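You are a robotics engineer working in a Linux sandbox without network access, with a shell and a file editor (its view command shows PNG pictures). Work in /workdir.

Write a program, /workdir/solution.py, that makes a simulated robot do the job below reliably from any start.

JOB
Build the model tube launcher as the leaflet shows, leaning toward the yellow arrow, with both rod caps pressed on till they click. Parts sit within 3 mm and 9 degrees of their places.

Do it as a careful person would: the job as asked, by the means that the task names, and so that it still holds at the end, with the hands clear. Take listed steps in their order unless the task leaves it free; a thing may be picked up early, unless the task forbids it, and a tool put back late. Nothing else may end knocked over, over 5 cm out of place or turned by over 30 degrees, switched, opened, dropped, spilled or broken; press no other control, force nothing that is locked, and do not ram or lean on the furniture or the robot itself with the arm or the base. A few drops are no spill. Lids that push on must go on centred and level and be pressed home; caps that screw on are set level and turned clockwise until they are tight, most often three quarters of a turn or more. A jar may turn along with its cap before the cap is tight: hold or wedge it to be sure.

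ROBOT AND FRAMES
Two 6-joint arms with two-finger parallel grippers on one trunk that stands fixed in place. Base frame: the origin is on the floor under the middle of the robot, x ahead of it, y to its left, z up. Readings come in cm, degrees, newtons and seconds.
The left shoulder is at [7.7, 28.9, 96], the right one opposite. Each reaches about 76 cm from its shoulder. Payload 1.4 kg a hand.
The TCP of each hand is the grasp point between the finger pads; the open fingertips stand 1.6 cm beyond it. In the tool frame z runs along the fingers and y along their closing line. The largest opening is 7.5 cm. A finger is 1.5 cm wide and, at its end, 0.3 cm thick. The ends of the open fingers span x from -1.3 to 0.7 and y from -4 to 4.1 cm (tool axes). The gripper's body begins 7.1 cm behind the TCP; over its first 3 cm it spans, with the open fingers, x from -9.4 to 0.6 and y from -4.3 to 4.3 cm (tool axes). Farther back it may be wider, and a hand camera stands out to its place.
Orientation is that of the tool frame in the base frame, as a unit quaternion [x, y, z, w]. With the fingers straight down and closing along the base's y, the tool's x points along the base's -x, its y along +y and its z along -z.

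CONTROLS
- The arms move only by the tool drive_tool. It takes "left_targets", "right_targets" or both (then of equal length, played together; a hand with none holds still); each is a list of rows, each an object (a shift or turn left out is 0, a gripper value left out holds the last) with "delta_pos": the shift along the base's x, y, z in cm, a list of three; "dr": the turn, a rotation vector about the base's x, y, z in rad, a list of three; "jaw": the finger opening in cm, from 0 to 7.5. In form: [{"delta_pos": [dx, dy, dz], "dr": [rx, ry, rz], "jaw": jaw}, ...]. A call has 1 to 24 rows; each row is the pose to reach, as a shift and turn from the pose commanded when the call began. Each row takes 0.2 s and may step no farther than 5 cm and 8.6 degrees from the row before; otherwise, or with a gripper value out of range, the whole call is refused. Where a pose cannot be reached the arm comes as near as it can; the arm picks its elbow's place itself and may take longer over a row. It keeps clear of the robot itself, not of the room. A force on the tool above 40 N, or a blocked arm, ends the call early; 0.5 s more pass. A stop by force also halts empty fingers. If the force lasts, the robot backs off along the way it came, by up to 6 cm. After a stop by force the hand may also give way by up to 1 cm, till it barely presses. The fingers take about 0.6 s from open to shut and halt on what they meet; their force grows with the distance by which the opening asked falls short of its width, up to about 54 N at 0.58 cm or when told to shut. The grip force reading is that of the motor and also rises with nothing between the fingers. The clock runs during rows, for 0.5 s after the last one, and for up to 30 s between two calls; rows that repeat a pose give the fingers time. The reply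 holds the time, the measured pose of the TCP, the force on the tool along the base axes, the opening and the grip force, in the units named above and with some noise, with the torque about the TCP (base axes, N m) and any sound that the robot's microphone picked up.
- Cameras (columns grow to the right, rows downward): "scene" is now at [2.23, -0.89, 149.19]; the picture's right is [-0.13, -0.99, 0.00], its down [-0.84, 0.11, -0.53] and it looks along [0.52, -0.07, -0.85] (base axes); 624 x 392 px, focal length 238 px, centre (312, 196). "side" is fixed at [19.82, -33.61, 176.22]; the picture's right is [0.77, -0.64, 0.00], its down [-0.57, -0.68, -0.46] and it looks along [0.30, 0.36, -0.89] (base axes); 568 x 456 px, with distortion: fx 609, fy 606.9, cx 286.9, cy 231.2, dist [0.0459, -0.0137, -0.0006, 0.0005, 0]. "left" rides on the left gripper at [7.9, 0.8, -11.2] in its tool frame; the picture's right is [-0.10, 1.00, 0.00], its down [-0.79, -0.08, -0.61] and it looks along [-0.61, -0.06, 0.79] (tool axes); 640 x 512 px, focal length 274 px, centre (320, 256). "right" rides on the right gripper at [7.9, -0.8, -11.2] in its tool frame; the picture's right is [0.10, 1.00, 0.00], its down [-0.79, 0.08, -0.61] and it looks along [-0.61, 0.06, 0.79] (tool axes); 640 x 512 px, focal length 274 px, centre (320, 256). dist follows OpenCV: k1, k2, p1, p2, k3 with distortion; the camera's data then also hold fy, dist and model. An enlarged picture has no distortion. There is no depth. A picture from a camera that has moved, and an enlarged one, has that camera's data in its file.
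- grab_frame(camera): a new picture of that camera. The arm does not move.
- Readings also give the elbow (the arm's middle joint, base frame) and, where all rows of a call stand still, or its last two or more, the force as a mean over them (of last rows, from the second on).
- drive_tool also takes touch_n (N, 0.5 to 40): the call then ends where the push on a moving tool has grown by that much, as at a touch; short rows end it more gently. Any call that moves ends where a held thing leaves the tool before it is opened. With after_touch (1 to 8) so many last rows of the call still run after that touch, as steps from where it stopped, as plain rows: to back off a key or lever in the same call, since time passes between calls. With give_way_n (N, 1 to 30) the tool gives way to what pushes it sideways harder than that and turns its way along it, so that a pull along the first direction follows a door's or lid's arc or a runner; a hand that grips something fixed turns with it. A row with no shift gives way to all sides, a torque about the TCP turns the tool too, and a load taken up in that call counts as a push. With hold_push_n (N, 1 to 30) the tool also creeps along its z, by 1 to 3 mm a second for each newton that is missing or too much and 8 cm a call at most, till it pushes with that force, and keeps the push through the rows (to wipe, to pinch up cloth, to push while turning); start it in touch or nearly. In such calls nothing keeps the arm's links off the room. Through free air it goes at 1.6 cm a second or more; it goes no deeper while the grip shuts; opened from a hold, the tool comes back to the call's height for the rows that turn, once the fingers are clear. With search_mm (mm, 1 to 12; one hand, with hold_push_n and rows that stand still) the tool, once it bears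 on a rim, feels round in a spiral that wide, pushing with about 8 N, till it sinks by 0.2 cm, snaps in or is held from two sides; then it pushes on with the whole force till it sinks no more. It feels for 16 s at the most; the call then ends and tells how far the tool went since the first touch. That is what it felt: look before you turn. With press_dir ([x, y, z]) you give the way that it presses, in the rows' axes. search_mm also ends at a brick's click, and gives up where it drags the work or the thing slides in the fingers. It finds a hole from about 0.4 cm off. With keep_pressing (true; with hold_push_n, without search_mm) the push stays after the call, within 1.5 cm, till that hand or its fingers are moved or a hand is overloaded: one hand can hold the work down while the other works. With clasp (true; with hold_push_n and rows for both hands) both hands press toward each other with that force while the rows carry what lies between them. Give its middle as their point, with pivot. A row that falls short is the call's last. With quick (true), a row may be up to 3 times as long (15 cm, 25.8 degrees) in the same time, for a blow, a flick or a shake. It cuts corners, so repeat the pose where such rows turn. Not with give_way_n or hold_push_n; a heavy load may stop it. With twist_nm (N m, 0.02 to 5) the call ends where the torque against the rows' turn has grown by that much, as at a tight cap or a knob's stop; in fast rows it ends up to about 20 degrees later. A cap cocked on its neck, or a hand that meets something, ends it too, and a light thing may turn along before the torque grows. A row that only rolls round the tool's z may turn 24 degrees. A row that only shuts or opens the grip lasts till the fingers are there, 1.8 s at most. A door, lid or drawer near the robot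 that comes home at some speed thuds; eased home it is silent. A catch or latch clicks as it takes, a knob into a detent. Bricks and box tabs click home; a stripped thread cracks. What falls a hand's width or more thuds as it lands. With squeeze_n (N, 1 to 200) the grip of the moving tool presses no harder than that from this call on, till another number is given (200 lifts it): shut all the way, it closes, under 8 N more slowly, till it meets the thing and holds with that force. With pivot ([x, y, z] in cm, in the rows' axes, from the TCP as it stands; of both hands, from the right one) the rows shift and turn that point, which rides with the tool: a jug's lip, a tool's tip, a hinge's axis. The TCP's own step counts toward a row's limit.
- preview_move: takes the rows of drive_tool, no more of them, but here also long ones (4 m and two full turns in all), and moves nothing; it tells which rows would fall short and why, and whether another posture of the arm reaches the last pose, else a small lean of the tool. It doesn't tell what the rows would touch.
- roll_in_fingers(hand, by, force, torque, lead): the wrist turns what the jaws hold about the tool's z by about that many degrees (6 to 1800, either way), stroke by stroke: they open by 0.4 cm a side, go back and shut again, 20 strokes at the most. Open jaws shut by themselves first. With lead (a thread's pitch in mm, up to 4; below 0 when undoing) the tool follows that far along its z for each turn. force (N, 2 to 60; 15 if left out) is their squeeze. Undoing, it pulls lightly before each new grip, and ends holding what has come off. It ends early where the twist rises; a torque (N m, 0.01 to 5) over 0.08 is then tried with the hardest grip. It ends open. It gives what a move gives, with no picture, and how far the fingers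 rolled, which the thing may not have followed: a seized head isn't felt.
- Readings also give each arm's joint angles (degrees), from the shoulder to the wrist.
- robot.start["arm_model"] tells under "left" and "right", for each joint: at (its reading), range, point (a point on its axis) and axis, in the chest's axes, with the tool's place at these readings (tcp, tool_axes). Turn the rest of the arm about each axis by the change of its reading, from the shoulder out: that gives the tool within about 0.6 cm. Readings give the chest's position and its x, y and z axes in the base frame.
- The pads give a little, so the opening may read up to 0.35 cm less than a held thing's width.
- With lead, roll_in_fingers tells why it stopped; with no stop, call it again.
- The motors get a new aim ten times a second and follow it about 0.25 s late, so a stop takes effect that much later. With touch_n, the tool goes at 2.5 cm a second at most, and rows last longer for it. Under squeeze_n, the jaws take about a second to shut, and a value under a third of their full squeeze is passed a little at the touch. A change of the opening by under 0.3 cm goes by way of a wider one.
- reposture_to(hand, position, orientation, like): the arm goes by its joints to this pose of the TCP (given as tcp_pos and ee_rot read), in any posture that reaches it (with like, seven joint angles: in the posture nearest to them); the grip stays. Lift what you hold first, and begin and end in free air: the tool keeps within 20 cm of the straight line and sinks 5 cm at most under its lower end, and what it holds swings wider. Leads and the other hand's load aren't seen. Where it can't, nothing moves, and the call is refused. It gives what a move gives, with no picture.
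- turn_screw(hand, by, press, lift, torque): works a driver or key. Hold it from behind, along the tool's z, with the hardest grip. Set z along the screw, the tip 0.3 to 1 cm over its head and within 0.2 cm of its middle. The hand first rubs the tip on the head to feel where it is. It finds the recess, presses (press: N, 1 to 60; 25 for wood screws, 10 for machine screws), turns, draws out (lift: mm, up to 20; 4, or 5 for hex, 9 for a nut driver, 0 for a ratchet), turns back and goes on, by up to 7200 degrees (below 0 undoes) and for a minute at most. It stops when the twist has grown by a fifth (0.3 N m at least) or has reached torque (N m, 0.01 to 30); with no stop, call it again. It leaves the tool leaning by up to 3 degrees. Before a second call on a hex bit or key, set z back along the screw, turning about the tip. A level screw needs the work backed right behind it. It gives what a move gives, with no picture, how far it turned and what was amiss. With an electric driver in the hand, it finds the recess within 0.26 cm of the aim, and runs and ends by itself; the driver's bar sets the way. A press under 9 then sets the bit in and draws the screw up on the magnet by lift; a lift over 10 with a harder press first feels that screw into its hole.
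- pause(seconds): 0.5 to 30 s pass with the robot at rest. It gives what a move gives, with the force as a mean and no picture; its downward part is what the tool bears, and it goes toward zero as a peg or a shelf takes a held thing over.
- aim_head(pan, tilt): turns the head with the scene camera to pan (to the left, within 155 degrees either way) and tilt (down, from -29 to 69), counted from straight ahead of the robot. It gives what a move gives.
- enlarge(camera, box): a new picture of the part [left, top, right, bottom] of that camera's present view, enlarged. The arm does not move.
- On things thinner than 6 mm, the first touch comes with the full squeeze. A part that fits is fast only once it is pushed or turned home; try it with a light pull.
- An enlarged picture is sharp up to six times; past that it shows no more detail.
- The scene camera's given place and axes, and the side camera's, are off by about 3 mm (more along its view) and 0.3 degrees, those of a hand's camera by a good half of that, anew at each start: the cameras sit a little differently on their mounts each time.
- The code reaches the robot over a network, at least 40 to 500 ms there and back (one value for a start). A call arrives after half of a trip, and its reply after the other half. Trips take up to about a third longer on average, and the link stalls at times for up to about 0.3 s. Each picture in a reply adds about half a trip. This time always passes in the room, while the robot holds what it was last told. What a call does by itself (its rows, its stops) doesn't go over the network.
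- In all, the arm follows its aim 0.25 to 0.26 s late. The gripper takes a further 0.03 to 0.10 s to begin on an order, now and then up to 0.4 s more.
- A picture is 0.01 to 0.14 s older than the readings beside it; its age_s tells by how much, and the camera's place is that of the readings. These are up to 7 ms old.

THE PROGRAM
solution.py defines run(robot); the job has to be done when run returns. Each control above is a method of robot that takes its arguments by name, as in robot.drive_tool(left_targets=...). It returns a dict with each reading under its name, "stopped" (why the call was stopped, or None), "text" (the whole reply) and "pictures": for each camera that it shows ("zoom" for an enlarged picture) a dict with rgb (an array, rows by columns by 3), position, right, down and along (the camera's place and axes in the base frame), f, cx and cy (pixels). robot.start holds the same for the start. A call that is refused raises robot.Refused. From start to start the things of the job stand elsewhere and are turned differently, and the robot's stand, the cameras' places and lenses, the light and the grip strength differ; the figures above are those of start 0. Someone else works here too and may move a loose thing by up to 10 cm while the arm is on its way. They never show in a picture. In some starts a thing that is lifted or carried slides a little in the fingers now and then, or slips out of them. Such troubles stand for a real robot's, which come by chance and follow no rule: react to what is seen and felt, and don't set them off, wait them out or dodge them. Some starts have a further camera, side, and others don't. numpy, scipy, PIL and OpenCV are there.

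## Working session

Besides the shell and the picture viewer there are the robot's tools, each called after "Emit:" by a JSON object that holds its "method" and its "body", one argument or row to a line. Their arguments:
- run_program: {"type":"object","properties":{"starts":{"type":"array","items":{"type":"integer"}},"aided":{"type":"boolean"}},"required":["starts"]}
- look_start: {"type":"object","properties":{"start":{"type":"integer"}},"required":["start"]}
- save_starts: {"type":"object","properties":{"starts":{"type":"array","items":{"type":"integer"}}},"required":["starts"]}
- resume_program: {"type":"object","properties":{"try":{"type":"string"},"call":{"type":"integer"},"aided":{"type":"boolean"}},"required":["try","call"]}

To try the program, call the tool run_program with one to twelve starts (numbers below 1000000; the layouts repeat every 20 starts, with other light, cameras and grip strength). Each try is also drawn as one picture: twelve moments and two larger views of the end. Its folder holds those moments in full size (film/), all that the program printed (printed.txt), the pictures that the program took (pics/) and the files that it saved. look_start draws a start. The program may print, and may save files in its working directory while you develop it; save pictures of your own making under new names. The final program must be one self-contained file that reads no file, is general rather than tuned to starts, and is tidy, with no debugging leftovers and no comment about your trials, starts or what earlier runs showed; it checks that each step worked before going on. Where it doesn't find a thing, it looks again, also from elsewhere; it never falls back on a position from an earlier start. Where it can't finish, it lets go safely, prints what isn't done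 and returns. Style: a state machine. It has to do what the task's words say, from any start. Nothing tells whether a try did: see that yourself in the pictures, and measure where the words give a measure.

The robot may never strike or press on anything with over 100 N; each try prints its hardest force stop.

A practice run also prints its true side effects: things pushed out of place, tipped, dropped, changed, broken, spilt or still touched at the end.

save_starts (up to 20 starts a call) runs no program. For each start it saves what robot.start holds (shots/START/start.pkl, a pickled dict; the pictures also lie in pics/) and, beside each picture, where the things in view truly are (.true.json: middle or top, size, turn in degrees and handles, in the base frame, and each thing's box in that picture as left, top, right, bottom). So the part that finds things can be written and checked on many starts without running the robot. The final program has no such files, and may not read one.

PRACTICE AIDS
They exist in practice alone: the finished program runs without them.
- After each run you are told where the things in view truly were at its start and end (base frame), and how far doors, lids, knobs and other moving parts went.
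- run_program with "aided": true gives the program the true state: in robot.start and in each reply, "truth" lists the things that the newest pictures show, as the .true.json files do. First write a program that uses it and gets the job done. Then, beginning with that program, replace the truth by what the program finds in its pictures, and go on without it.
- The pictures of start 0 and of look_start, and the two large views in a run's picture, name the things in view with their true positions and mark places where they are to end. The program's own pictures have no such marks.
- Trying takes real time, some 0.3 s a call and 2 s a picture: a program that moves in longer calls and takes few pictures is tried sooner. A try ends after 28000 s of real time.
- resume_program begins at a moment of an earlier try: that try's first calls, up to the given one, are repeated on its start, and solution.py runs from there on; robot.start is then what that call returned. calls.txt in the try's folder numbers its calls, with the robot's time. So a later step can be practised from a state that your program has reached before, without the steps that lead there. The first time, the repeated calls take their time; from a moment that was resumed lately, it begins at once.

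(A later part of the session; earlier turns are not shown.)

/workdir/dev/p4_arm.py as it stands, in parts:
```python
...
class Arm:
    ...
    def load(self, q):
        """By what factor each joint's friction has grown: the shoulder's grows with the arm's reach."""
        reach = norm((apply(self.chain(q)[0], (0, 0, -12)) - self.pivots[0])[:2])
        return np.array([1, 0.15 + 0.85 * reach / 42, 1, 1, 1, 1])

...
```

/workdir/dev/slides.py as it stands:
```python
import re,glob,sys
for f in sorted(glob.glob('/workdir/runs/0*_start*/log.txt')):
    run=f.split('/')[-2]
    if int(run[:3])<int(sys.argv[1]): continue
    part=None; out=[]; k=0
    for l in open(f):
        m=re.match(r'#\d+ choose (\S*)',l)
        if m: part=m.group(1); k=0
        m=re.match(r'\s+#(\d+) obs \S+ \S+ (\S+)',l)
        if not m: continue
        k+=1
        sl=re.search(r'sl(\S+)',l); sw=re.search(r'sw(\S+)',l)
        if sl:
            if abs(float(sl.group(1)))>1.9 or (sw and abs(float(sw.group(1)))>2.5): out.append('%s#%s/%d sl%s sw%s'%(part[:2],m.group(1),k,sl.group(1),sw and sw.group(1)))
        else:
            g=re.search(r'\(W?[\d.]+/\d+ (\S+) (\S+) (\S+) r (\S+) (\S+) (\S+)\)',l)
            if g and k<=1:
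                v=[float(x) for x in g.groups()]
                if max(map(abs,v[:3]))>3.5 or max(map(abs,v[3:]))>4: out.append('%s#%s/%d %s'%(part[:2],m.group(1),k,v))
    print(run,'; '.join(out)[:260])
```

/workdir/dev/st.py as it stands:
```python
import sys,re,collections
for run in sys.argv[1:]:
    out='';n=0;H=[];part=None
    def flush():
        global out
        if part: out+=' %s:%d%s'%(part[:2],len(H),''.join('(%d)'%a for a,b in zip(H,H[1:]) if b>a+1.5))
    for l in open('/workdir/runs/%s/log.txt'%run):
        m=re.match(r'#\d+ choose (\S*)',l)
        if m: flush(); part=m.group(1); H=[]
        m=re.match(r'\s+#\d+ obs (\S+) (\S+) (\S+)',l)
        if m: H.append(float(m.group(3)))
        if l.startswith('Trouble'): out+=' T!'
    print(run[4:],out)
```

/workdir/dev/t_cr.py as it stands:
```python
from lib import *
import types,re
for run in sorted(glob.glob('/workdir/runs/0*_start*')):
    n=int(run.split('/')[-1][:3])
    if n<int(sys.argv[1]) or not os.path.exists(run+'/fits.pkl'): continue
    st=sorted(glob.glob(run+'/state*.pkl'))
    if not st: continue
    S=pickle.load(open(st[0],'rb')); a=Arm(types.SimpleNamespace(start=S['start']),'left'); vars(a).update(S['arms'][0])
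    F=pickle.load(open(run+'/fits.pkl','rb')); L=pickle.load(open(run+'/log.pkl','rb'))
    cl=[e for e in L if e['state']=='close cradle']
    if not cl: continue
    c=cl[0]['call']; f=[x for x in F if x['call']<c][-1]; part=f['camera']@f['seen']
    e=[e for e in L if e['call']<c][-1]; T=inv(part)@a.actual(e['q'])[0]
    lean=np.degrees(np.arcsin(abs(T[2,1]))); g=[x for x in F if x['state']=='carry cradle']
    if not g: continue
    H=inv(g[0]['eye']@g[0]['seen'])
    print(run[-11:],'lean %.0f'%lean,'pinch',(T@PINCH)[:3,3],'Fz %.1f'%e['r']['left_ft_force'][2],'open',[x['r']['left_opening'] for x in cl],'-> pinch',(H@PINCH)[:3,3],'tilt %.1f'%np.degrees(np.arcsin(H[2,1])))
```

Emit:
{"method": "run_program", "body": {
  "starts": [38,40,41,42,43,44,45,46,47,48]
}}

```text
start 38: the program ran to its end; ended at 921 s after 407 calls; force stops 0; side effects: none; picture: runs/025_start38/film.png
truly, at the start (base frame, cm): launcher cradle middle [59.6, 22.0, 78.4], turned -90.0 degrees; breech plate middle [51.9, 22.0, 75.5], turned -90.0 degrees; spacer middle [44.0, -10.0, 76.1], turned -90.0 degrees; spacer middle [44.0, -15.5, 76.1], turned -90.0 degrees; guide plate middle [43.1, 22.0, 75.3], turned -90.0 degrees; red launch tube middle [58.0, -12.0, 80.3], turned -90.0 degrees; blue launch tube middle [58.0, -21.6, 80.3], turned -90.0 degrees; red launch tube middle [58.0, -16.8, 80.3], turned -90.0 degrees; blue launch tube middle [52.0, -16.8, 80.3], turned -90.0 degrees; red launch tube middle [52.0, -12.0, 80.3], turned -90.0 degrees; blue launch tube middle [52.0, -21.6, 80.3], turned -90.0 degrees; rod cap middle [44.0, -21.0, 75.6], turned -90.0 degrees; rod cap middle [44.0, -26.5, 75.6], turned -90.0 degrees; launcher mount middle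 [48.5, 3.0, 77.7], turned -90.0 degrees; teal t-shirt middle [44.8, -40.5, 76.2], its own corners (two of the hem, then the upper outer ends) [[49.9, -38.2, 74.3], [44.4, -41.1, 74.2], [41.6, -34.3, 74.1], [49.2, -52.0, 74.1]], the middle of its top edge [40.3, -44.0, 74.2], 22% lying open; launcher board middle [51.5, 3.0, 75.5], turned -90.0 degrees
truly, at the end (base frame, cm): launcher cradle middle [47.7, 3.0, 82.9], turned -89.0 degrees; breech plate middle [48.2, 2.9, 82.3], turned -89.0 degrees; spacer middle [47.3, 8.5, 84.1], turned -89.0 degrees; spacer middle [47.4, -2.6, 84.1], turned -88.0 degrees; guide plate middle [46.6, 2.9, 85.7], turned -89.0 degrees; red launch tube middle [47.4, -0.1, 87.3], turned -90.0 degrees; blue launch tube middle [44.7, -0.1, 86.1], turned -89.0 degrees; red launch tube middle [44.7, 2.9, 86.1], turned -89.0 degrees; blue launch tube middle [47.4, 2.9, 87.3], turned -89.0 degrees; red launch tube middle [47.4, 5.9, 87.3], turned -89.0 degrees; blue launch tube middle [44.6, 5.9, 86.1], turned -89.0 degrees; rod cap middle [46.0, 8.6, 87.1], turned -89.0 degrees; rod cap middle [46.1, -2.6, 87.1], turned -89.0 degrees; teal t-shirt middle [44.8, -40.5, 76.2], its own corners (two of the hem, then the upper outer ends) [[49.9, -38.2, 74.3], [44.4, -41.1, 74.2], [41.6, -34.3, 74.1], [49.2, -52.0, 74.1]], the middle of its top edge [40.3, -44.0, 74.2], 22% lying open; orange t-shirt middle [46.7, 46.5, 76.5], its own corners (two of the hem, then the upper outer ends) [[45.2, 42.7, 74.2], [50.2, 46.7, 77.9], [57.4, 48.7, 75.8], [36.2, 41.3, 74.1]], the middle of its top edge [52.0, 58.4, 74.5], 22% lying open
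Done. The cradle is 0.4 degrees off the arrow.

start 40: the program ran to its end; ended at 685 s after 373 calls; force stops 0; side effects: none; picture: runs/025_start40/film.png
truly, at the start (base frame, cm): launcher cradle middle [59.6, 22.0, 78.4], turned -90.0 degrees; breech plate middle [51.9, 22.0, 75.5], turned -90.0 degrees; spacer middle [44.0, -10.0, 76.1], turned -90.0 degrees; spacer middle [44.0, -15.5, 76.1], turned -90.0 degrees; guide plate middle [43.1, 22.0, 75.3], turned -90.0 degrees; red launch tube middle [58.0, -12.0, 80.3], turned -90.0 degrees; blue launch tube middle [58.0, -21.6, 80.3], turned -90.0 degrees; red launch tube middle [58.0, -16.8, 80.3], turned -90.0 degrees; blue launch tube middle [52.0, -16.8, 80.3], turned -90.0 degrees; red launch tube middle [52.0, -12.0, 80.3], turned -90.0 degrees; blue launch tube middle [52.0, -21.6, 80.3], turned -90.0 degrees; rod cap middle [44.0, -21.0, 75.6], turned -90.0 degrees; rod cap middle [44.0, -26.5, 75.6], turned -90.0 degrees; teal t-shirt middle [44.8, -40.5, 76.2], its own corners (two of the hem, then the upper outer ends) [[49.9, -38.2, 74.3], [44.4, -41.1, 74.2], [41.6, -34.3, 74.1], [49.2, -52.0, 74.1]], the middle of its top edge [40.3, -44.0, 74.2], 22% lying open; launcher mount middle [48.5, 3.0, 77.7], turned -90.0 degrees; launcher board middle [51.5, 3.0, 75.5], turned -90.0 degrees
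truly, at the end (base frame, cm): launcher cradle middle [47.7, 3.1, 82.9], turned -90.0 degrees; breech plate middle [48.2, 3.0, 82.3], turned -90.0 degrees; spacer middle [47.4, 8.7, 84.1], turned -90.0 degrees; spacer middle [47.3, -2.5, 84.1], turned -89.0 degrees; guide plate middle [46.6, 3.1, 85.7], turned -90.0 degrees; red launch tube middle [47.4, 0.1, 87.3], turned -90.0 degrees; blue launch tube middle [44.7, 0.1, 86.1], turned -91.0 degrees; red launch tube middle [44.7, 3.1, 86.1], turned -90.0 degrees; blue launch tube middle [47.4, 3.1, 87.3], turned -91.0 degrees; red launch tube middle [47.5, 6.0, 87.3], turned -91.0 degrees; blue launch tube middle [44.7, 6.1, 86.1], turned -90.0 degrees; rod cap middle [46.1, 8.7, 87.1], turned -89.0 degrees; rod cap middle [46.0, -2.5, 87.1], turned -91.0 degrees; teal t-shirt middle [44.8, -40.5, 76.2], its own corners (two of the hem, then the upper outer ends) [[49.9, -38.2, 74.3], [44.4, -41.1, 74.2], [41.6, -34.3, 74.1], [49.2, -52.0, 74.1]], the middle of its top edge [40.3, -44.0, 74.2], 22% lying open; orange t-shirt middle [46.7, 46.5, 76.5], its own corners (two of the hem, then the upper outer ends) [[45.2, 42.7, 74.2], [50.2, 46.7, 77.9], [57.4, 48.7, 75.8], [36.2, 41.3, 74.1]], the middle of its top edge [52.0, 58.4, 74.5], 22% lying open
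Done. The cradle is 0.6 degrees off the arrow.

start 41: the program ran to its end; ended at 673 s after 342 calls; force stops 0; side effects: none; picture: runs/025_start41/film.png
truly, at the start (base frame, cm): launcher cradle middle [59.6, 22.0, 78.4], turned -90.0 degrees; breech plate middle [51.9, 22.0, 75.5], turned -90.0 degrees; spacer middle [44.0, -10.0, 76.1], turned -90.0 degrees; spacer middle [44.0, -15.5, 76.1], turned -90.0 degrees; guide plate middle [43.1, 22.0, 75.3], turned -90.0 degrees; red launch tube middle [58.0, -12.0, 80.3], turned -90.0 degrees; blue launch tube middle [58.0, -21.6, 80.3], turned -90.0 degrees; red launch tube middle [58.0, -16.8, 80.3], turned -90.0 degrees; blue launch tube middle [52.0, -16.8, 80.3], turned -90.0 degrees; red launch tube middle [52.0, -12.0, 80.3], turned -90.0 degrees; blue launch tube middle [52.0, -21.6, 80.3], turned -90.0 degrees; rod cap middle [44.0, -21.0, 75.6], turned -90.0 degrees; rod cap middle [44.0, -26.5, 75.6], turned -90.0 degrees; teal t-shirt middle [44.8, -40.5, 76.2], its own corners (two of the hem, then the upper outer ends) [[49.9, -38.2, 74.3], [44.4, -41.1, 74.2], [41.6, -34.3, 74.1], [49.2, -52.0, 74.1]], the middle of its top edge [40.3, -44.0, 74.2], 22% lying open; launcher mount middle [48.5, 3.0, 77.7], turned -90.0 degrees; launcher board middle [51.5, 3.0, 75.5], turned -90.0 degrees
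truly, at the end (base frame, cm): launcher cradle middle [47.7, 3.0, 82.9], turned -89.0 degrees; breech plate middle [48.2, 3.0, 82.3], turned -89.0 degrees; spacer middle [47.3, 8.6, 84.1], turned -89.0 degrees; spacer middle [47.5, -2.6, 84.1], turned -90.0 degrees; guide plate middle [46.6, 3.0, 85.7], turned -89.0 degrees; red launch tube middle [47.5, 0.0, 87.3], turned -89.0 degrees; blue launch tube middle [44.7, 0.0, 86.1], turned -89.0 degrees; red launch tube middle [44.7, 2.9, 86.1], turned -88.0 degrees; blue launch tube middle [47.4, 3.0, 87.3], turned -89.0 degrees; red launch tube middle [47.4, 6.0, 87.3], turned -89.0 degrees; blue launch tube middle [44.7, 5.9, 86.1], turned -89.0 degrees; rod cap middle [46.0, 8.6, 87.1], turned -89.0 degrees; rod cap middle [46.2, -2.6, 87.1], turned -89.0 degrees; orange t-shirt middle [46.7, 46.5, 76.5], its own corners (two of the hem, then the upper outer ends) [[45.2, 42.7, 74.2], [50.2, 46.7, 77.9], [57.4, 48.7, 75.8], [36.2, 41.3, 74.1]], the middle of its top edge [52.0, 58.4, 74.5], 22% lying open; teal t-shirt middle [44.8, -40.5, 76.2], its own corners (two of the hem, then the upper outer ends) [[49.9, -38.2, 74.3], [44.4, -41.1, 74.2], [41.6, -34.3, 74.1], [49.2, -52.0, 74.1]], the middle of its top edge [40.3, -44.0, 74.2], 22% lying open
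Done. The cradle is 0.9 degrees off the arrow.

start 42: the program ran to its end; ended at 750 s after 374 calls; force stops 0; side effects: none; picture: runs/025_start42/film.png
truly, at the start (base frame, cm): launcher cradle middle [59.6, 22.0, 78.4], turned -90.0 degrees; breech plate middle [51.9, 22.0, 75.5], turned -90.0 degrees; spacer middle [44.0, -10.0, 76.1], turned -90.0 degrees; spacer middle [44.0, -15.5, 76.1], turned -90.0 degrees; guide plate middle [43.1, 22.0, 75.3], turned -90.0 degrees; red launch tube middle [58.0, -12.0, 80.3], turned -90.0 degrees; blue launch tube middle [58.0, -21.6, 80.3], turned -90.0 degrees; red launch tube middle [58.0, -16.8, 80.3], turned -90.0 degrees; blue launch tube middle [52.0, -16.8, 80.3], turned -90.0 degrees; red launch tube middle [52.0, -12.0, 80.3], turned -90.0 degrees; blue launch tube middle [52.0, -21.6, 80.3], turned -90.0 degrees; rod cap middle [44.0, -21.0, 75.6], turned -90.0 degrees; rod cap middle [44.0, -26.5, 75.6], turned -90.0 degrees; launcher mount middle [48.5, 3.0, 77.7], turned -90.0 degrees; launcher board middle [51.5, 3.0, 75.5], turned -90.0 degrees; teal t-shirt middle [44.8, -40.5, 76.2], its own corners (two of the hem, then the upper outer ends) [[49.9, -38.2, 74.3], [44.4, -41.1, 74.2], [41.6, -34.3, 74.1], [49.2, -52.0, 74.1]], the middle of its top edge [40.3, -44.0, 74.2], 22% lying open
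truly, at the end (base frame, cm): launcher cradle middle [47.7, 3.0, 82.9], turned -90.0 degrees; breech plate middle [48.2, 3.0, 82.3], turned -90.0 degrees; spacer middle [47.3, 8.6, 84.1], turned -91.0 degrees; spacer middle [47.3, -2.6, 84.1], turned -90.0 degrees; guide plate middle [46.6, 3.0, 85.8], turned -90.0 degrees; red launch tube middle [47.4, -0.1, 87.3], turned -90.0 degrees; blue launch tube middle [44.7, -0.1, 86.1], turned -89.0 degrees; red launch tube middle [44.6, 2.9, 86.1], turned -90.0 degrees; blue launch tube middle [47.4, 3.0, 87.3], turned -90.0 degrees; red launch tube middle [47.4, 6.0, 87.3], turned -90.0 degrees; blue launch tube middle [44.7, 6.0, 86.1], turned -90.0 degrees; rod cap middle [46.0, 8.6, 87.1], turned -89.0 degrees; rod cap middle [46.0, -2.6, 87.1], turned -90.0 degrees; teal t-shirt middle [44.8, -40.5, 76.2], its own corners (two of the hem, then the upper outer ends) [[49.9, -38.2, 74.3], [44.4, -41.1, 74.2], [41.6, -34.3, 74.1], [49.2, -52.0, 74.1]], the middle of its top edge [40.3, -44.0, 74.2], 22% lying open; orange t-shirt middle [46.7, 46.5, 76.5], its own corners (two of the hem, then the upper outer ends) [[45.2, 42.7, 74.2], [50.2, 46.7, 77.9], [57.4, 48.7, 75.8], [36.2, 41.3, 74.1]], the middle of its top edge [52.0, 58.4, 74.5], 22% lying open
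Done. The cradle is 0.1 degrees off the arrow.

start 43: the program ran to its end; ended at 654 s after 344 calls; force stops 0; side effects: none; picture: runs/025_start43/film.png
truly, at the start (base frame, cm): launcher cradle middle [59.6, 22.0, 78.4], turned -90.0 degrees; breech plate middle [51.9, 22.0, 75.5], turned -90.0 degrees; spacer middle [44.0, -10.0, 76.1], turned -90.0 degrees; spacer middle [44.0, -15.5, 76.1], turned -90.0 degrees; guide plate middle [43.1, 22.0, 75.3], turned -90.0 degrees; red launch tube middle [58.0, -12.0, 80.3], turned -90.0 degrees; blue launch tube middle [58.0, -21.6, 80.3], turned -90.0 degrees; red launch tube middle [58.0, -16.8, 80.3], turned -90.0 degrees; blue launch tube middle [52.0, -16.8, 80.3], turned -90.0 degrees; red launch tube middle [52.0, -12.0, 80.3], turned -90.0 degrees; blue launch tube middle [52.0, -21.6, 80.3], turned -90.0 degrees; rod cap middle [44.0, -21.0, 75.6], turned -90.0 degrees; rod cap middle [44.0, -26.5, 75.6], turned -90.0 degrees; launcher mount middle [48.5, 3.0, 77.7], turned -90.0 degrees; teal t-shirt middle [44.8, -40.5, 76.2], its own corners (two of the hem, then the upper outer ends) [[49.9, -38.2, 74.3], [44.4, -41.1, 74.2], [41.6, -34.3, 74.1], [49.2, -52.0, 74.1]], the middle of its top edge [40.3, -44.0, 74.2], 22% lying open; launcher board middle [51.5, 3.0, 75.5], turned -90.0 degrees
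truly, at the end (base frame, cm): launcher cradle middle [47.7, 3.0, 82.9], turned -89.0 degrees; breech plate middle [48.2, 3.0, 82.3], turned -89.0 degrees; spacer middle [47.3, 8.6, 84.1], turned -89.0 degrees; spacer middle [47.5, -2.6, 84.1], turned -95.0 degrees; guide plate middle [46.6, 3.0, 85.7], turned -89.0 degrees; red launch tube middle [47.5, 0.0, 87.3], turned -89.0 degrees; blue launch tube middle [44.7, -0.1, 86.1], turned -90.0 degrees; red launch tube middle [44.7, 3.0, 86.1], turned -89.0 degrees; blue launch tube middle [47.4, 3.0, 87.3], turned -89.0 degrees; red launch tube middle [47.4, 6.0, 87.3], turned -89.0 degrees; blue launch tube middle [44.7, 6.0, 86.1], turned -89.0 degrees; rod cap middle [46.0, 8.6, 87.1], turned -89.0 degrees; rod cap middle [46.2, -2.6, 87.1], turned -90.0 degrees; teal t-shirt middle [44.8, -40.5, 76.2], its own corners (two of the hem, then the upper outer ends) [[49.9, -38.2, 74.3], [44.4, -41.1, 74.2], [41.6, -34.3, 74.1], [49.2, -52.0, 74.1]], the middle of its top edge [40.3, -44.0, 74.2], 22% lying open; orange t-shirt middle [46.7, 46.5, 76.5], its own corners (two of the hem, then the upper outer ends) [[45.2, 42.7, 74.2], [50.2, 46.7, 77.9], [57.4, 48.7, 75.8], [36.2, 41.3, 74.1]], the middle of its top edge [52.0, 58.4, 74.5], 22% lying open
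Done. The cradle is 0.7 degrees off the arrow.

start 44: the program ran to its end; ended at 786 s after 398 calls; force stops 0; side effects: none; picture: runs/025_start44/film.png
truly, at the start (base frame, cm): launcher cradle middle [59.6, 22.0, 78.4], turned -90.0 degrees; breech plate middle [51.9, 22.0, 75.5], turned -90.0 degrees; spacer middle [44.0, -10.0, 76.1], turned -90.0 degrees; spacer middle [44.0, -15.5, 76.1], turned -90.0 degrees; guide plate middle [43.1, 22.0, 75.3], turned -90.0 degrees; red launch tube middle [58.0, -12.0, 80.3], turned -90.0 degrees; blue launch tube middle [58.0, -21.6, 80.3], turned -90.0 degrees; red launch tube middle [58.0, -16.8, 80.3], turned -90.0 degrees; blue launch tube middle [52.0, -16.8, 80.3], turned -90.0 degrees; red launch tube middle [52.0, -12.0, 80.3], turned -90.0 degrees; blue launch tube middle [52.0, -21.6, 80.3], turned -90.0 degrees; rod cap middle [44.0, -21.0, 75.6], turned -90.0 degrees; rod cap middle [44.0, -26.5, 75.6], turned -90.0 degrees; launcher mount middle [48.5, 3.0, 77.7], turned -90.0 degrees; teal t-shirt middle [44.8, -40.5, 76.2], its own corners (two of the hem, then the upper outer ends) [[49.9, -38.2, 74.3], [44.4, -41.1, 74.2], [41.6, -34.3, 74.1], [49.2, -52.0, 74.1]], the middle of its top edge [40.3, -44.0, 74.2], 22% lying open; launcher board middle [51.5, 3.0, 75.5], turned -90.0 degrees
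truly, at the end (base frame, cm): launcher cradle middle [47.7, 3.1, 82.9], turned -90.0 degrees; breech plate middle [48.2, 3.1, 82.3], turned -90.0 degrees; spacer middle [47.4, 8.7, 84.1], turned -90.0 degrees; spacer middle [47.4, -2.5, 84.1], turned -88.0 degrees; guide plate middle [46.6, 3.0, 85.7], turned -90.0 degrees; red launch tube middle [47.4, 0.0, 87.3], turned -90.0 degrees; blue launch tube middle [44.7, 0.0, 86.1], turned -91.0 degrees; red launch tube middle [44.7, 3.0, 86.1], turned -90.0 degrees; blue launch tube middle [47.4, 3.0, 87.3], turned -90.0 degrees; red launch tube middle [47.4, 6.0, 87.3], turned -90.0 degrees; blue launch tube middle [44.7, 6.0, 86.1], turned -90.0 degrees; rod cap middle [46.1, -2.6, 87.1], turned -96.0 degrees; rod cap middle [46.1, 8.6, 87.1], turned -89.0 degrees; teal t-shirt middle [44.8, -40.5, 76.2], its own corners (two of the hem, then the upper outer ends) [[49.9, -38.2, 74.3], [44.4, -41.1, 74.2], [41.6, -34.3, 74.1], [49.2, -52.0, 74.1]], the middle of its top edge [40.3, -44.0, 74.2], 22% lying open; orange t-shirt middle [46.7, 46.5, 76.5], its own corners (two of the hem, then the upper outer ends) [[45.2, 42.7, 74.2], [50.2, 46.7, 77.9], [57.4, 48.7, 75.8], [36.2, 41.3, 74.1]], the middle of its top edge [52.0, 58.4, 74.5], 22% lying open
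Trouble: the right arm stopped: stopped in row 13 (right hand): the held thing left the tool; the commanded pose is now 
Trouble: the rod cap is not in its place
Trouble: the right arm stopped: stopped in row 10 (right hand): the held thing left the tool; the commanded pose is now 
Trouble: the rod cap is not in its place
Done. The cradle is 0.1 degrees off the arrow.

start 45: the program ran to its end; ended at 765 s after 366 calls; force stops 0; side effects: none; picture: runs/025_start45/film.png
truly, at the start (base frame, cm): launcher cradle middle [59.6, 22.0, 78.4], turned -90.0 degrees; breech plate middle [51.9, 22.0, 75.5], turned -90.0 degrees; spacer middle [44.0, -10.0, 76.1], turned -90.0 degrees; spacer middle [44.0, -15.5, 76.1], turned -90.0 degrees; guide plate middle [43.1, 22.0, 75.3], turned -90.0 degrees; red launch tube middle [58.0, -12.0, 80.3], turned -90.0 degrees; blue launch tube middle [58.0, -21.6, 80.3], turned -90.0 degrees; red launch tube middle [58.0, -16.8, 80.3], turned -90.0 degrees; blue launch tube middle [52.0, -16.8, 80.3], turned -90.0 degrees; red launch tube middle [52.0, -12.0, 80.3], turned -90.0 degrees; blue launch tube middle [52.0, -21.6, 80.3], turned -90.0 degrees; rod cap middle [44.0, -21.0, 75.6], turned -90.0 degrees; rod cap middle [44.0, -26.5, 75.6], turned -90.0 degrees; launcher mount middle [48.5, 3.0, 77.7], turned -90.0 degrees; launcher board middle [51.5, 3.0, 75.5], turned -90.0 degrees; teal t-shirt middle [44.8, -40.5, 76.2], its own corners (two of the hem, then the upper outer ends) [[49.9, -38.2, 74.3], [44.4, -41.1, 74.2], [41.6, -34.3, 74.1], [49.2, -52.0, 74.1]], the middle of its top edge [40.3, -44.0, 74.2], 22% lying open
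truly, at the end (base frame, cm): launcher cradle middle [47.7, 3.0, 82.9], turned -89.0 degrees; breech plate middle [48.2, 3.0, 82.3], turned -89.0 degrees; spacer middle [47.3, 8.6, 84.1], turned -88.0 degrees; spacer middle [47.5, -2.6, 84.1], turned -92.0 degrees; guide plate middle [46.6, 2.9, 85.8], turned -89.0 degrees; red launch tube middle [47.5, -0.1, 87.3], turned -89.0 degrees; blue launch tube middle [44.7, -0.1, 86.1], turned -89.0 degrees; red launch tube middle [44.7, 2.9, 86.1], turned -89.0 degrees; blue launch tube middle [47.4, 2.9, 87.3], turned -89.0 degrees; red launch tube middle [47.4, 5.9, 87.3], turned -89.0 degrees; blue launch tube middle [44.7, 5.9, 86.1], turned -89.0 degrees; rod cap middle [46.0, 8.6, 87.1], turned -89.0 degrees; rod cap middle [46.2, -2.6, 87.1], turned -91.0 degrees; teal t-shirt middle [44.8, -40.5, 76.2], its own corners (two of the hem, then the upper outer ends) [[49.9, -38.2, 74.3], [44.4, -41.1, 74.2], [41.6, -34.3, 74.1], [49.2, -52.0, 74.1]], the middle of its top edge [40.3, -44.0, 74.2], 22% lying open; orange t-shirt middle [46.7, 46.5, 76.5], its own corners (two of the hem, then the upper outer ends) [[45.2, 42.7, 74.2], [50.2, 46.7, 77.9], [57.4, 48.7, 75.8], [36.2, 41.3, 74.1]], the middle of its top edge [52.0, 58.4, 74.5], 22% lying open
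Done. The cradle is 0.9 degrees off the arrow.

start 46: the program ran to its end; ended at 821 s after 377 calls; force stops 0; side effects: none; picture: runs/025_start46/film.png
truly, at the start (base frame, cm): launcher cradle middle [59.6, 22.0, 78.4], turned -90.0 degrees; breech plate middle [51.9, 22.0, 75.5], turned -90.0 degrees; spacer middle [44.0, -10.0, 76.1], turned -90.0 degrees; spacer middle [44.0, -15.5, 76.1], turned -90.0 degrees; guide plate middle [43.1, 22.0, 75.3], turned -90.0 degrees; red launch tube middle [58.0, -12.0, 80.3], turned -90.0 degrees; blue launch tube middle [58.0, -21.6, 80.3], turned -90.0 degrees; red launch tube middle [58.0, -16.8, 80.3], turned -90.0 degrees; blue launch tube middle [52.0, -16.8, 80.3], turned -90.0 degrees; red launch tube middle [52.0, -12.0, 80.3], turned -90.0 degrees; blue launch tube middle [52.0, -21.6, 80.3], turned -90.0 degrees; rod cap middle [44.0, -21.0, 75.6], turned -90.0 degrees; rod cap middle [44.0, -26.5, 75.6], turned -90.0 degrees; teal t-shirt middle [44.8, -40.5, 76.2], its own corners (two of the hem, then the upper outer ends) [[49.9, -38.2, 74.3], [44.4, -41.1, 74.2], [41.6, -34.3, 74.1], [49.2, -52.0, 74.1]], the middle of its top edge [40.3, -44.0, 74.2], 22% lying open; launcher mount middle [48.5, 3.0, 77.7], turned -90.0 degrees; launcher board middle [51.5, 3.0, 75.5], turned -90.0 degrees
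truly, at the end (base frame, cm): launcher cradle middle [47.7, 3.1, 82.9], turned -91.0 degrees; breech plate middle [48.2, 3.0, 82.3], turned -91.0 degrees; spacer middle [47.4, 8.7, 84.1], turned -96.0 degrees; spacer middle [47.3, -2.5, 84.1], turned -87.0 degrees; guide plate middle [46.6, 3.0, 85.7], turned -91.0 degrees; red launch tube middle [47.4, 0.1, 87.3], turned -91.0 degrees; blue launch tube middle [44.7, 0.1, 86.1], turned -91.0 degrees; red launch tube middle [44.7, 3.1, 86.1], turned -93.0 degrees; blue launch tube middle [47.4, 3.0, 87.3], turned -90.0 degrees; red launch tube middle [47.5, 6.0, 87.3], turned -91.0 degrees; blue launch tube middle [44.7, 6.1, 86.1], turned -91.0 degrees; rod cap middle [46.1, 8.7, 87.1], turned -90.0 degrees; rod cap middle [46.0, -2.5, 87.1], turned -93.0 degrees; teal t-shirt middle [44.8, -40.5, 76.2], its own corners (two of the hem, then the upper outer ends) [[49.9, -38.2, 74.3], [44.4, -41.1, 74.2], [41.6, -34.3, 74.1], [49.2, -52.0, 74.1]], the middle of its top edge [40.3, -44.0, 74.2], 22% lying open; orange t-shirt middle [46.7, 46.5, 76.5], its own corners (two of the hem, then the upper outer ends) [[45.2, 42.7, 74.2], [50.2, 46.7, 77.9], [57.4, 48.7, 75.8], [36.2, 41.3, 74.1]], the middle of its top edge [52.0, 58.4, 74.5], 22% lying open
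Done. The cradle is 0.9 degrees off the arrow.

start 47: the program ran to its end; ended at 755 s after 382 calls; force stops 0; side effects: none; picture: runs/025_start47/film.png
truly, at the start (base frame, cm): launcher cradle middle [59.6, 22.0, 78.4], turned -90.0 degrees; breech plate middle [51.9, 22.0, 75.5], turned -90.0 degrees; spacer middle [44.0, -10.0, 76.1], turned -90.0 degrees; spacer middle [44.0, -15.5, 76.1], turned -90.0 degrees; guide plate middle [43.1, 22.0, 75.3], turned -90.0 degrees; red launch tube middle [58.0, -12.0, 80.3], turned -90.0 degrees; blue launch tube middle [58.0, -21.6, 80.3], turned -90.0 degrees; red launch tube middle [58.0, -16.8, 80.3], turned -90.0 degrees; blue launch tube middle [52.0, -16.8, 80.3], turned -90.0 degrees; red launch tube middle [52.0, -12.0, 80.3], turned -90.0 degrees; blue launch tube middle [52.0, -21.6, 80.3], turned -90.0 degrees; rod cap middle [44.0, -21.0, 75.6], turned -90.0 degrees; rod cap middle [44.0, -26.5, 75.6], turned -90.0 degrees; launcher mount middle [48.5, 3.0, 77.7], turned -90.0 degrees; teal t-shirt middle [44.8, -40.5, 76.2], its own corners (two of the hem, then the upper outer ends) [[49.9, -38.2, 74.3], [44.4, -41.1, 74.2], [41.6, -34.3, 74.1], [49.2, -52.0, 74.1]], the middle of its top edge [40.3, -44.0, 74.2], 22% lying open; launcher board middle [51.5, 3.0, 75.5], turned -90.0 degrees
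truly, at the end (base frame, cm): launcher cradle middle [47.7, 3.0, 82.9], turned -90.0 degrees; breech plate middle [48.2, 3.0, 82.3], turned -90.0 degrees; spacer middle [47.3, 8.6, 84.1], turned -90.0 degrees; spacer middle [47.4, -2.6, 84.1], turned -90.0 degrees; guide plate middle [46.6, 2.9, 85.7], turned -90.0 degrees; red launch tube middle [47.4, -0.1, 87.3], turned -90.0 degrees; blue launch tube middle [44.7, -0.1, 86.1], turned -92.0 degrees; red launch tube middle [44.6, 2.9, 86.1], turned -90.0 degrees; blue launch tube middle [47.4, 3.0, 87.3], turned -90.0 degrees; red launch tube middle [47.4, 6.0, 87.3], turned -90.0 degrees; blue launch tube middle [44.6, 5.9, 86.1], turned -90.0 degrees; rod cap middle [46.0, 8.6, 87.1], turned -99.0 degrees; rod cap middle [46.1, -2.6, 87.1], turned -90.0 degrees; teal t-shirt middle [44.8, -40.5, 76.2], its own corners (two of the hem, then the upper outer ends) [[49.9, -38.2, 74.3], [44.4, -41.1, 74.2], [41.6, -34.3, 74.1], [49.2, -52.0, 74.1]], the middle of its top edge [40.3, -44.0, 74.2], 22% lying open; orange t-shirt middle [46.7, 46.5, 76.5], its own corners (two of the hem, then the upper outer ends) [[45.2, 42.7, 74.2], [50.2, 46.7, 77.9], [57.4, 48.7, 75.8], [36.2, 41.3, 74.1]], the middle of its top edge [52.0, 58.4, 74.5], 22% lying open
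Trouble: the right arm stopped: stopped in row 14 (right hand): the held thing left the tool; the commanded pose is now 
Trouble: the rod cap is not in its place
Done. The cradle is 0.5 degrees off the arrow.

start 48: the program ran to its end; ended at 752 s after 384 calls; force stops 0; side effects: none; picture: runs/025_start48/film.png
truly, at the start (base frame, cm): launcher cradle middle [59.6, 22.0, 78.4], turned -90.0 degrees; breech plate middle [51.9, 22.0, 75.5], turned -90.0 degrees; spacer middle [44.0, -10.0, 76.1], turned -90.0 degrees; spacer middle [44.0, -15.5, 76.1], turned -90.0 degrees; guide plate middle [43.1, 22.0, 75.3], turned -90.0 degrees; red launch tube middle [58.0, -12.0, 80.3], turned -90.0 degrees; blue launch tube middle [58.0, -21.6, 80.3], turned -90.0 degrees; red launch tube middle [58.0, -16.8, 80.3], turned -90.0 degrees; blue launch tube middle [52.0, -16.8, 80.3], turned -90.0 degrees; red launch tube middle [52.0, -12.0, 80.3], turned -90.0 degrees; blue launch tube middle [52.0, -21.6, 80.3], turned -90.0 degrees; rod cap middle [44.0, -21.0, 75.6], turned -90.0 degrees; rod cap middle [44.0, -26.5, 75.6], turned -90.0 degrees; launcher mount middle [48.5, 3.0, 77.7], turned -90.0 degrees; teal t-shirt middle [44.8, -40.5, 76.2], its own corners (two of the hem, then the upper outer ends) [[49.9, -38.2, 74.3], [44.4, -41.1, 74.2], [41.6, -34.3, 74.1], [49.2, -52.0, 74.1]], the middle of its top edge [40.3, -44.0, 74.2], 22% lying open; launcher board middle [51.5, 3.0, 75.5], turned -90.0 degrees
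truly, at the end (base frame, cm): launcher cradle middle [47.7, 3.0, 82.9], turned -89.0 degrees; breech plate middle [48.2, 3.0, 82.3], turned -89.0 degrees; spacer middle [47.2, 8.6, 84.1], turned -90.0 degrees; spacer middle [47.4, -2.6, 84.1], turned -87.0 degrees; guide plate middle [46.6, 3.0, 85.8], turned -89.0 degrees; red launch tube middle [47.4, 0.0, 87.3], turned -89.0 degrees; blue launch tube middle [44.7, 0.0, 86.1], turned -90.0 degrees; red launch tube middle [44.6, 3.0, 86.1], turned -89.0 degrees; blue launch tube middle [47.4, 3.0, 87.3], turned -89.0 degrees; red launch tube middle [47.3, 6.0, 87.3], turned -89.0 degrees; blue launch tube middle [44.6, 6.0, 86.1], turned -89.0 degrees; rod cap middle [46.0, 8.6, 87.1], turned -90.0 degrees; rod cap middle [46.1, -2.6, 87.1], turned -89.0 degrees; teal t-shirt middle [44.8, -40.5, 76.2], its own corners (two of the hem, then the upper outer ends) [[49.9, -38.2, 74.3], [44.4, -41.1, 74.2], [41.6, -34.3, 74.1], [49.2, -52.0, 74.1]], the middle of its top edge [40.3, -44.0, 74.2], 22% lying open; orange t-shirt middle [46.7, 46.5, 76.5], its own corners (two of the hem, then the upper outer ends) [[45.2, 42.7, 74.2], [50.2, 46.7, 77.9], [57.4, 48.7, 75.8], [36.2, 41.3, 74.1]], the middle of its top edge [52.0, 58.4, 74.5], 22% lying open
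Done. The cradle is 0.6 degrees off the arrow.
```

```bash
cd /workdir; python3 dev/st.py 025_start{38,40,41,42,43,44,45,46,47,48}; cd dev; python3 t_cr.py 25; python3 slides.py 25
```

```text
start38  cr:15(14)(14)(12) br:8 sp:5 sp:8(49) gu:5 ro:6 ro:7(11) re:7 bl:11(47) re:9 bl:7 re:6 bl:6
start40  cr:9 br:7 sp:10(48)(48) sp:6(50) gu:4 ro:7(14) ro:6(14) re:8(49) bl:7 re:7 bl:9 re:6 bl:7
start41  cr:5 br:6 sp:5 sp:5 gu:4 ro:5 ro:4 re:8 bl:8 re:8(47) bl:7 re:6 bl:7
start42  cr:4 br:7 sp:8(49) sp:6 gu:4 ro:6 ro:4 re:7 bl:8 re:11 bl:7 re:7 bl:7
start43  cr:4 br:9(60)(62) sp:6 sp:7 gu:4 ro:6 ro:5 re:7 bl:6 re:6 bl:6 re:6 bl:8
start44  cr:5 br:7 sp:6 sp:6 gu:4 T! T! ro:0 ro:0 ro:6(13) T! T! ro:0 ro:0 ro:5 re:6 bl:6 re:8 bl:6 re:6 bl:6
start45  cr:7 br:7 sp:6 sp:5 gu:8(21) ro:5 ro:5 re:7 bl:7 re:7 bl:6 re:6 bl:6
start46  cr:0 cr:9(14) br:10(61) sp:6(49) sp:5 gu:5 ro:4 ro:5 re:8 bl:7 re:6 bl:6 re:7 bl:6
start47  cr:4 br:8(63) sp:7(51) sp:5 gu:6 T! T! ro:0 ro:5 ro:4 re:8 bl:7(49) re:6 bl:6 re:6 bl:11(47)
start48  cr:11(14)(14) br:7 sp:6 sp:7(50) gu:7 ro:5 ro:5 re:7 bl:7 re:8 bl:7 re:6 bl:8(49)
025_start38 lean 4 pinch [0.17 0.02 1.6 ] Fz 0.5 open [5.02, 5.02] -> pinch [ 0.01 -0.01  1.85] tilt 3.7
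025_start40 lean 3 pinch [-0.28  0.2   0.9 ] Fz 2.4 open [4.97, 4.97] -> pinch [0.   0.08 0.86] tilt 1.4
025_start41 lean 7 pinch [-0.14 -0.03  1.17] Fz 1.5 open [5.1, 5.07] -> pinch [0.03 0.11 1.39] tilt 4.0
025_start42 lean 4 pinch [-0.31 -0.13  1.15] Fz -1.3 open [5.05, 5.05] -> pinch [ 0.04 -0.17  1.11] tilt 3.7
025_start43 lean 5 pinch [-0.06 -0.04  1.39] Fz 1.0 open [5.08, 5.01] -> pinch [ 0.02 -0.01  1.64] tilt -0.6
025_start44 lean 5 pinch [-0.09  0.17  1.4 ] Fz -1.2 open [5.04, 4.97] -> pinch [0.01 0.08 1.45] tilt 2.1
025_start45 lean 3 pinch [-0.16  0.07  1.33] Fz 0.8 open [5.0, 5.0] -> pinch [0.01 0.   1.19] tilt 2.6
025_start46 lean 8 pinch [-0.21  0.07  1.25] Fz 5.0 open [5.0, 5.0] -> pinch [ 0.02 -0.    1.52] tilt 2.3
025_start47 lean 4 pinch [-0.24 -0.13  1.28] Fz 0.1 open [4.99, 4.99] -> pinch [0.03 0.08 0.95] tilt 2.7
025_start48 lean 4 pinch [-0.07 -0.29  1.46] Fz 1.5 open [5.02, 5.02] -> pinch [ 0.02 -0.22  1.16] tilt 3.3
025_start38 cr#30/1 [-1.3, 0.2, -8.4, 0.2, 3.7, -0.8]; re#232/1 sl3.0 sw-1.6
025_start40 
025_start41 cr#29/1 [-1.3, -1.2, -3.8, -0.4, 4.0, -0.8]; bl#286/7 sl-2.1 swNone
025_start42 re#262/5 sl0.0 sw2.6; re#264/6 sl-0.6 sw-2.8; re#315/1 sl0.6 sw2.8
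025_start43 cr#29/1 [0.0, 0.1, -6.4, -0.1, -0.6, 0.1]; bl#285/6 sl-3.0 swNone; re#309/6 sl-2.7 swNone; bl#324/1 sl-3.9 sw-2.4; bl#326/2 sl3.6 sw2.2; bl#338/8 sl-3.0 swNone
025_start44 cr#30/1 [-0.6, -0.8, -4.5, -0.1, 2.1, -1.0]; bl#334/1 sl2.4 sw-1.6
025_start45 
025_start46 cr#38/1 [-0.8, 0.1, -5.2, 0.2, 2.3, -1.0]; re#320/1 sl3.0 sw-1.2
025_start47 bl#341/1 sl3.0 sw-1.8
025_start48 
```

```bash
cd /workdir; grep -n -B7 -A6 'STOPPED' runs/025_start44/log.txt | cut -c1-170 | grep -v loose | head -44; echo; grep -n -B6 -A6 'STOPPED' runs/025_start47/log.txt | cut -c1-170| grep -v loose; python3 - <<'E'
import pickle
for e in pickle.load(open('/workdir/runs/025_start44/events.pkl','rb'))[:1]: print(e[0],e[1][:1500])
E
```

```text
56-  #131 obs 0.4 -0.2 17.8 r -0.1 0.4 -0.1  (0.96/287 0 0 0.0 r 0.0 0 0.0) (0.88/162 0.2 -0.2 0 r 0.2 -0.4 0.2) h0.88
57-  #133 obs -0.3 -0.3 0.7 r -0.1 -0.9 0.1  (0.97/268 0 0 0.0 r 0 0.0 0.0) (0.82/172 -1.3 -0.6 -0.5 r -0.1 1.3 -0.1) h0.85
58-  #136 check  (0.72/144 -0.7 -0.2 0.2 r -0.1 0.3 -0.1) h0.86 (0.99/310 -0.4 -0.4 0.4 r -0.1 -0.6 0.0) 
59-#136 choose rod cap t=261 
60-  #141 see -17.0 0.9 -32.1 r -0.5 -0.4 0.2  (0.86/84 -0.9 -0.5 -2.6 r -0.4 0.2 0.0)
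61-  #143 see -6.0 0.1 -9.1 r -0.3 -0.1 0.0  (0.89/85 -0.1 0.9 -0.5 r -0.1 0 0.0)
62-#146 carry open 1.48
63:  #147 STOPPED stopped in row 13 (right hand): the held thing left the tool; the commanded pose is now the measured one
64-  #147 heard 'thud'
65-Trouble: the right arm stopped: stopped in row 13 (right hand): the held thing left the tool; the commanded pose is now the measured one
66-#147 recover rod cap t=288 open 0.00
67-#148 revisit 
68-  #151 check  (0.77/495 2.0 -1.6 1.9 r 0.9 -0.8 -0.5) h0.97 (0.15/15 0 -0.8 3.7 r 0.3 0.0 0) (W0.18/17 0 -0.1 9.7 r 0.1 0.0 0.0) 
69-Trouble: the rod cap is not in its place
--
87-  #190 push [ 1.67 -4.94 -8.53] felt None
88-  #191 push [ 0.00  0.00  0.00] felt None
89-  #194 check  (0.78/504 0 -0.5 1.0 r 1.1 -0.3 0.1) h0.96 (0.85/83 0 0.1 0.5 r -0.2 0.0 0) (W0.30/29 0 0.1 -0.6 r 0.0 0.0 0.0) 
90-#194 choose rod cap t=386 
91-  #197 see -15.1 0.6 -34.0 r -0.1 -0.5 0.3  (0.89/87 2.0 -0.6 -2.5 r -0.2 0.2 0.0)
92-  #199 see -6.2 -1.8 -9.5 r 0.0 -0.4 0.0  (0.83/78 -0.5 2.0 -0.2 r 0.1 0.0 0.0)
93-#202 carry open 1.48
94:  #203 STOPPED stopped in row 10 (right hand): the held thing left the tool; the commanded pose is now the measured one
95-Trouble: the right arm stopped: stopped in row 10 (right hand): the held thing left the tool; the commanded pose is now the measured one
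96-#203 recover rod cap t=405 open 0.00
97-#204 revisit 
98-  #206 check  (0.75/530 0.7 -1.4 -2.9 r -0.1 -0.3 -0.1) h0.98 (0.30/22 -0.1 -3.7 -8.2 r 0.3 0.0 0) (W0.21/20 0 -1.3 -1.1 r 0.0 0 0) 
99-Trouble: the rod cap is not in its place
100-#206 recover rod cap t=411 open 2.99

59-  #137 obs -0.5 -0.2 -0.2 r -0.1 -0.2 0  (0.98/277 0 0 0.0 r 0.0 0.1 0) (0.74/155 -1.2 0.6 0 r 0.1 0.8 0.1) h0.85
60-  #140 check  (0.78/158 -0.4 -0.5 1.3 r 0.0 0.3 0.0) h0.85 (0.99/311 -0.5 -0.2 -0.3 r -0.1 -0.2 0) 
61-#140 choose rod cap t=276 
62-  #145 see -16.6 -0.4 -31.5 r -0.5 -0.3 0.0  (0.90/87 -1.1 0.2 -1.2 r -0.4 0.0 0.0)
63-  #147 see -4.7 -0.4 -8.6 r -0.2 0 0.1  (0.95/91 0.1 0.8 -0.1 r -0.2 -0.1 0.0)
64-#150 carry open 1.47
65:  #151 STOPPED stopped in row 14 (right hand): the held thing left the tool; the commanded pose is now the measured one
66-Trouble: the right arm stopped: stopped in row 14 (right hand): the held thing left the tool; the commanded pose is now the measured one
67-#151 recover rod cap t=303 open 0.00
68-#152 revisit 
69-  #155 check  (0.81/516 -1.3 1.5 0.6 r 0.2 -0.1 -0.2) h0.97 (0.22/17 -0.1 3.7 -2.9 r -0.9 0 0.0) (W0.18/18 0 -0.3 4.1 r 0.1 0.0 0.0) 
70-Trouble: the rod cap is not in its place
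71-#155 recover rod cap t=311 open 2.99
147 clock: 288.2
left_tcp_pos: [29.25, 46.27, 99.04]
left_ee_rot: [-0.048, 0.992, 0.004, 0.115]
left_ft_force: [0.5, 0.7, -0.4]
left_moment: [-0.01, -0.01, 0.01]
left_opening: 6.98
left_grasp_force: 0.0
left_joint angles: [-34.6, 0.4, 0.0, 100.9, 67.2, 83.4, -28.4]
left_elbow: [7.8, 31.19, 122.39]
right_tcp_pos: [43.52, -20.22, 92.35]
right_ee_rot: [-0.017, 0.965, 0.001, 0.26]
right_ft_force: [-0.2, -0.5, -0.3]
right_moment: [0.05, -0.01, -0.03]
right_opening: 0.0
right_grasp_force: 39.5
right_joint angles: [16.5, 9.6, 0.0, 109.4, 31.7, 97.6, 12.5]
right_elbow: [12.2, -28.19, 122.0]
right joints allow a turn about the tool's z of: [110.0, -130.0]
chest position: [0.0, -0.01, 95.99]
chest axes: [[1.0, 0.0, 0.0], [0.0, 1.0, 0.0001], [0.0, -0.0001, 1.0]]
head pan, tilt: [-0.1, 52.1]
heard: thud
stopped in row 13 (right hand): the held thing left the tool; the commanded pose is now the measured one
```

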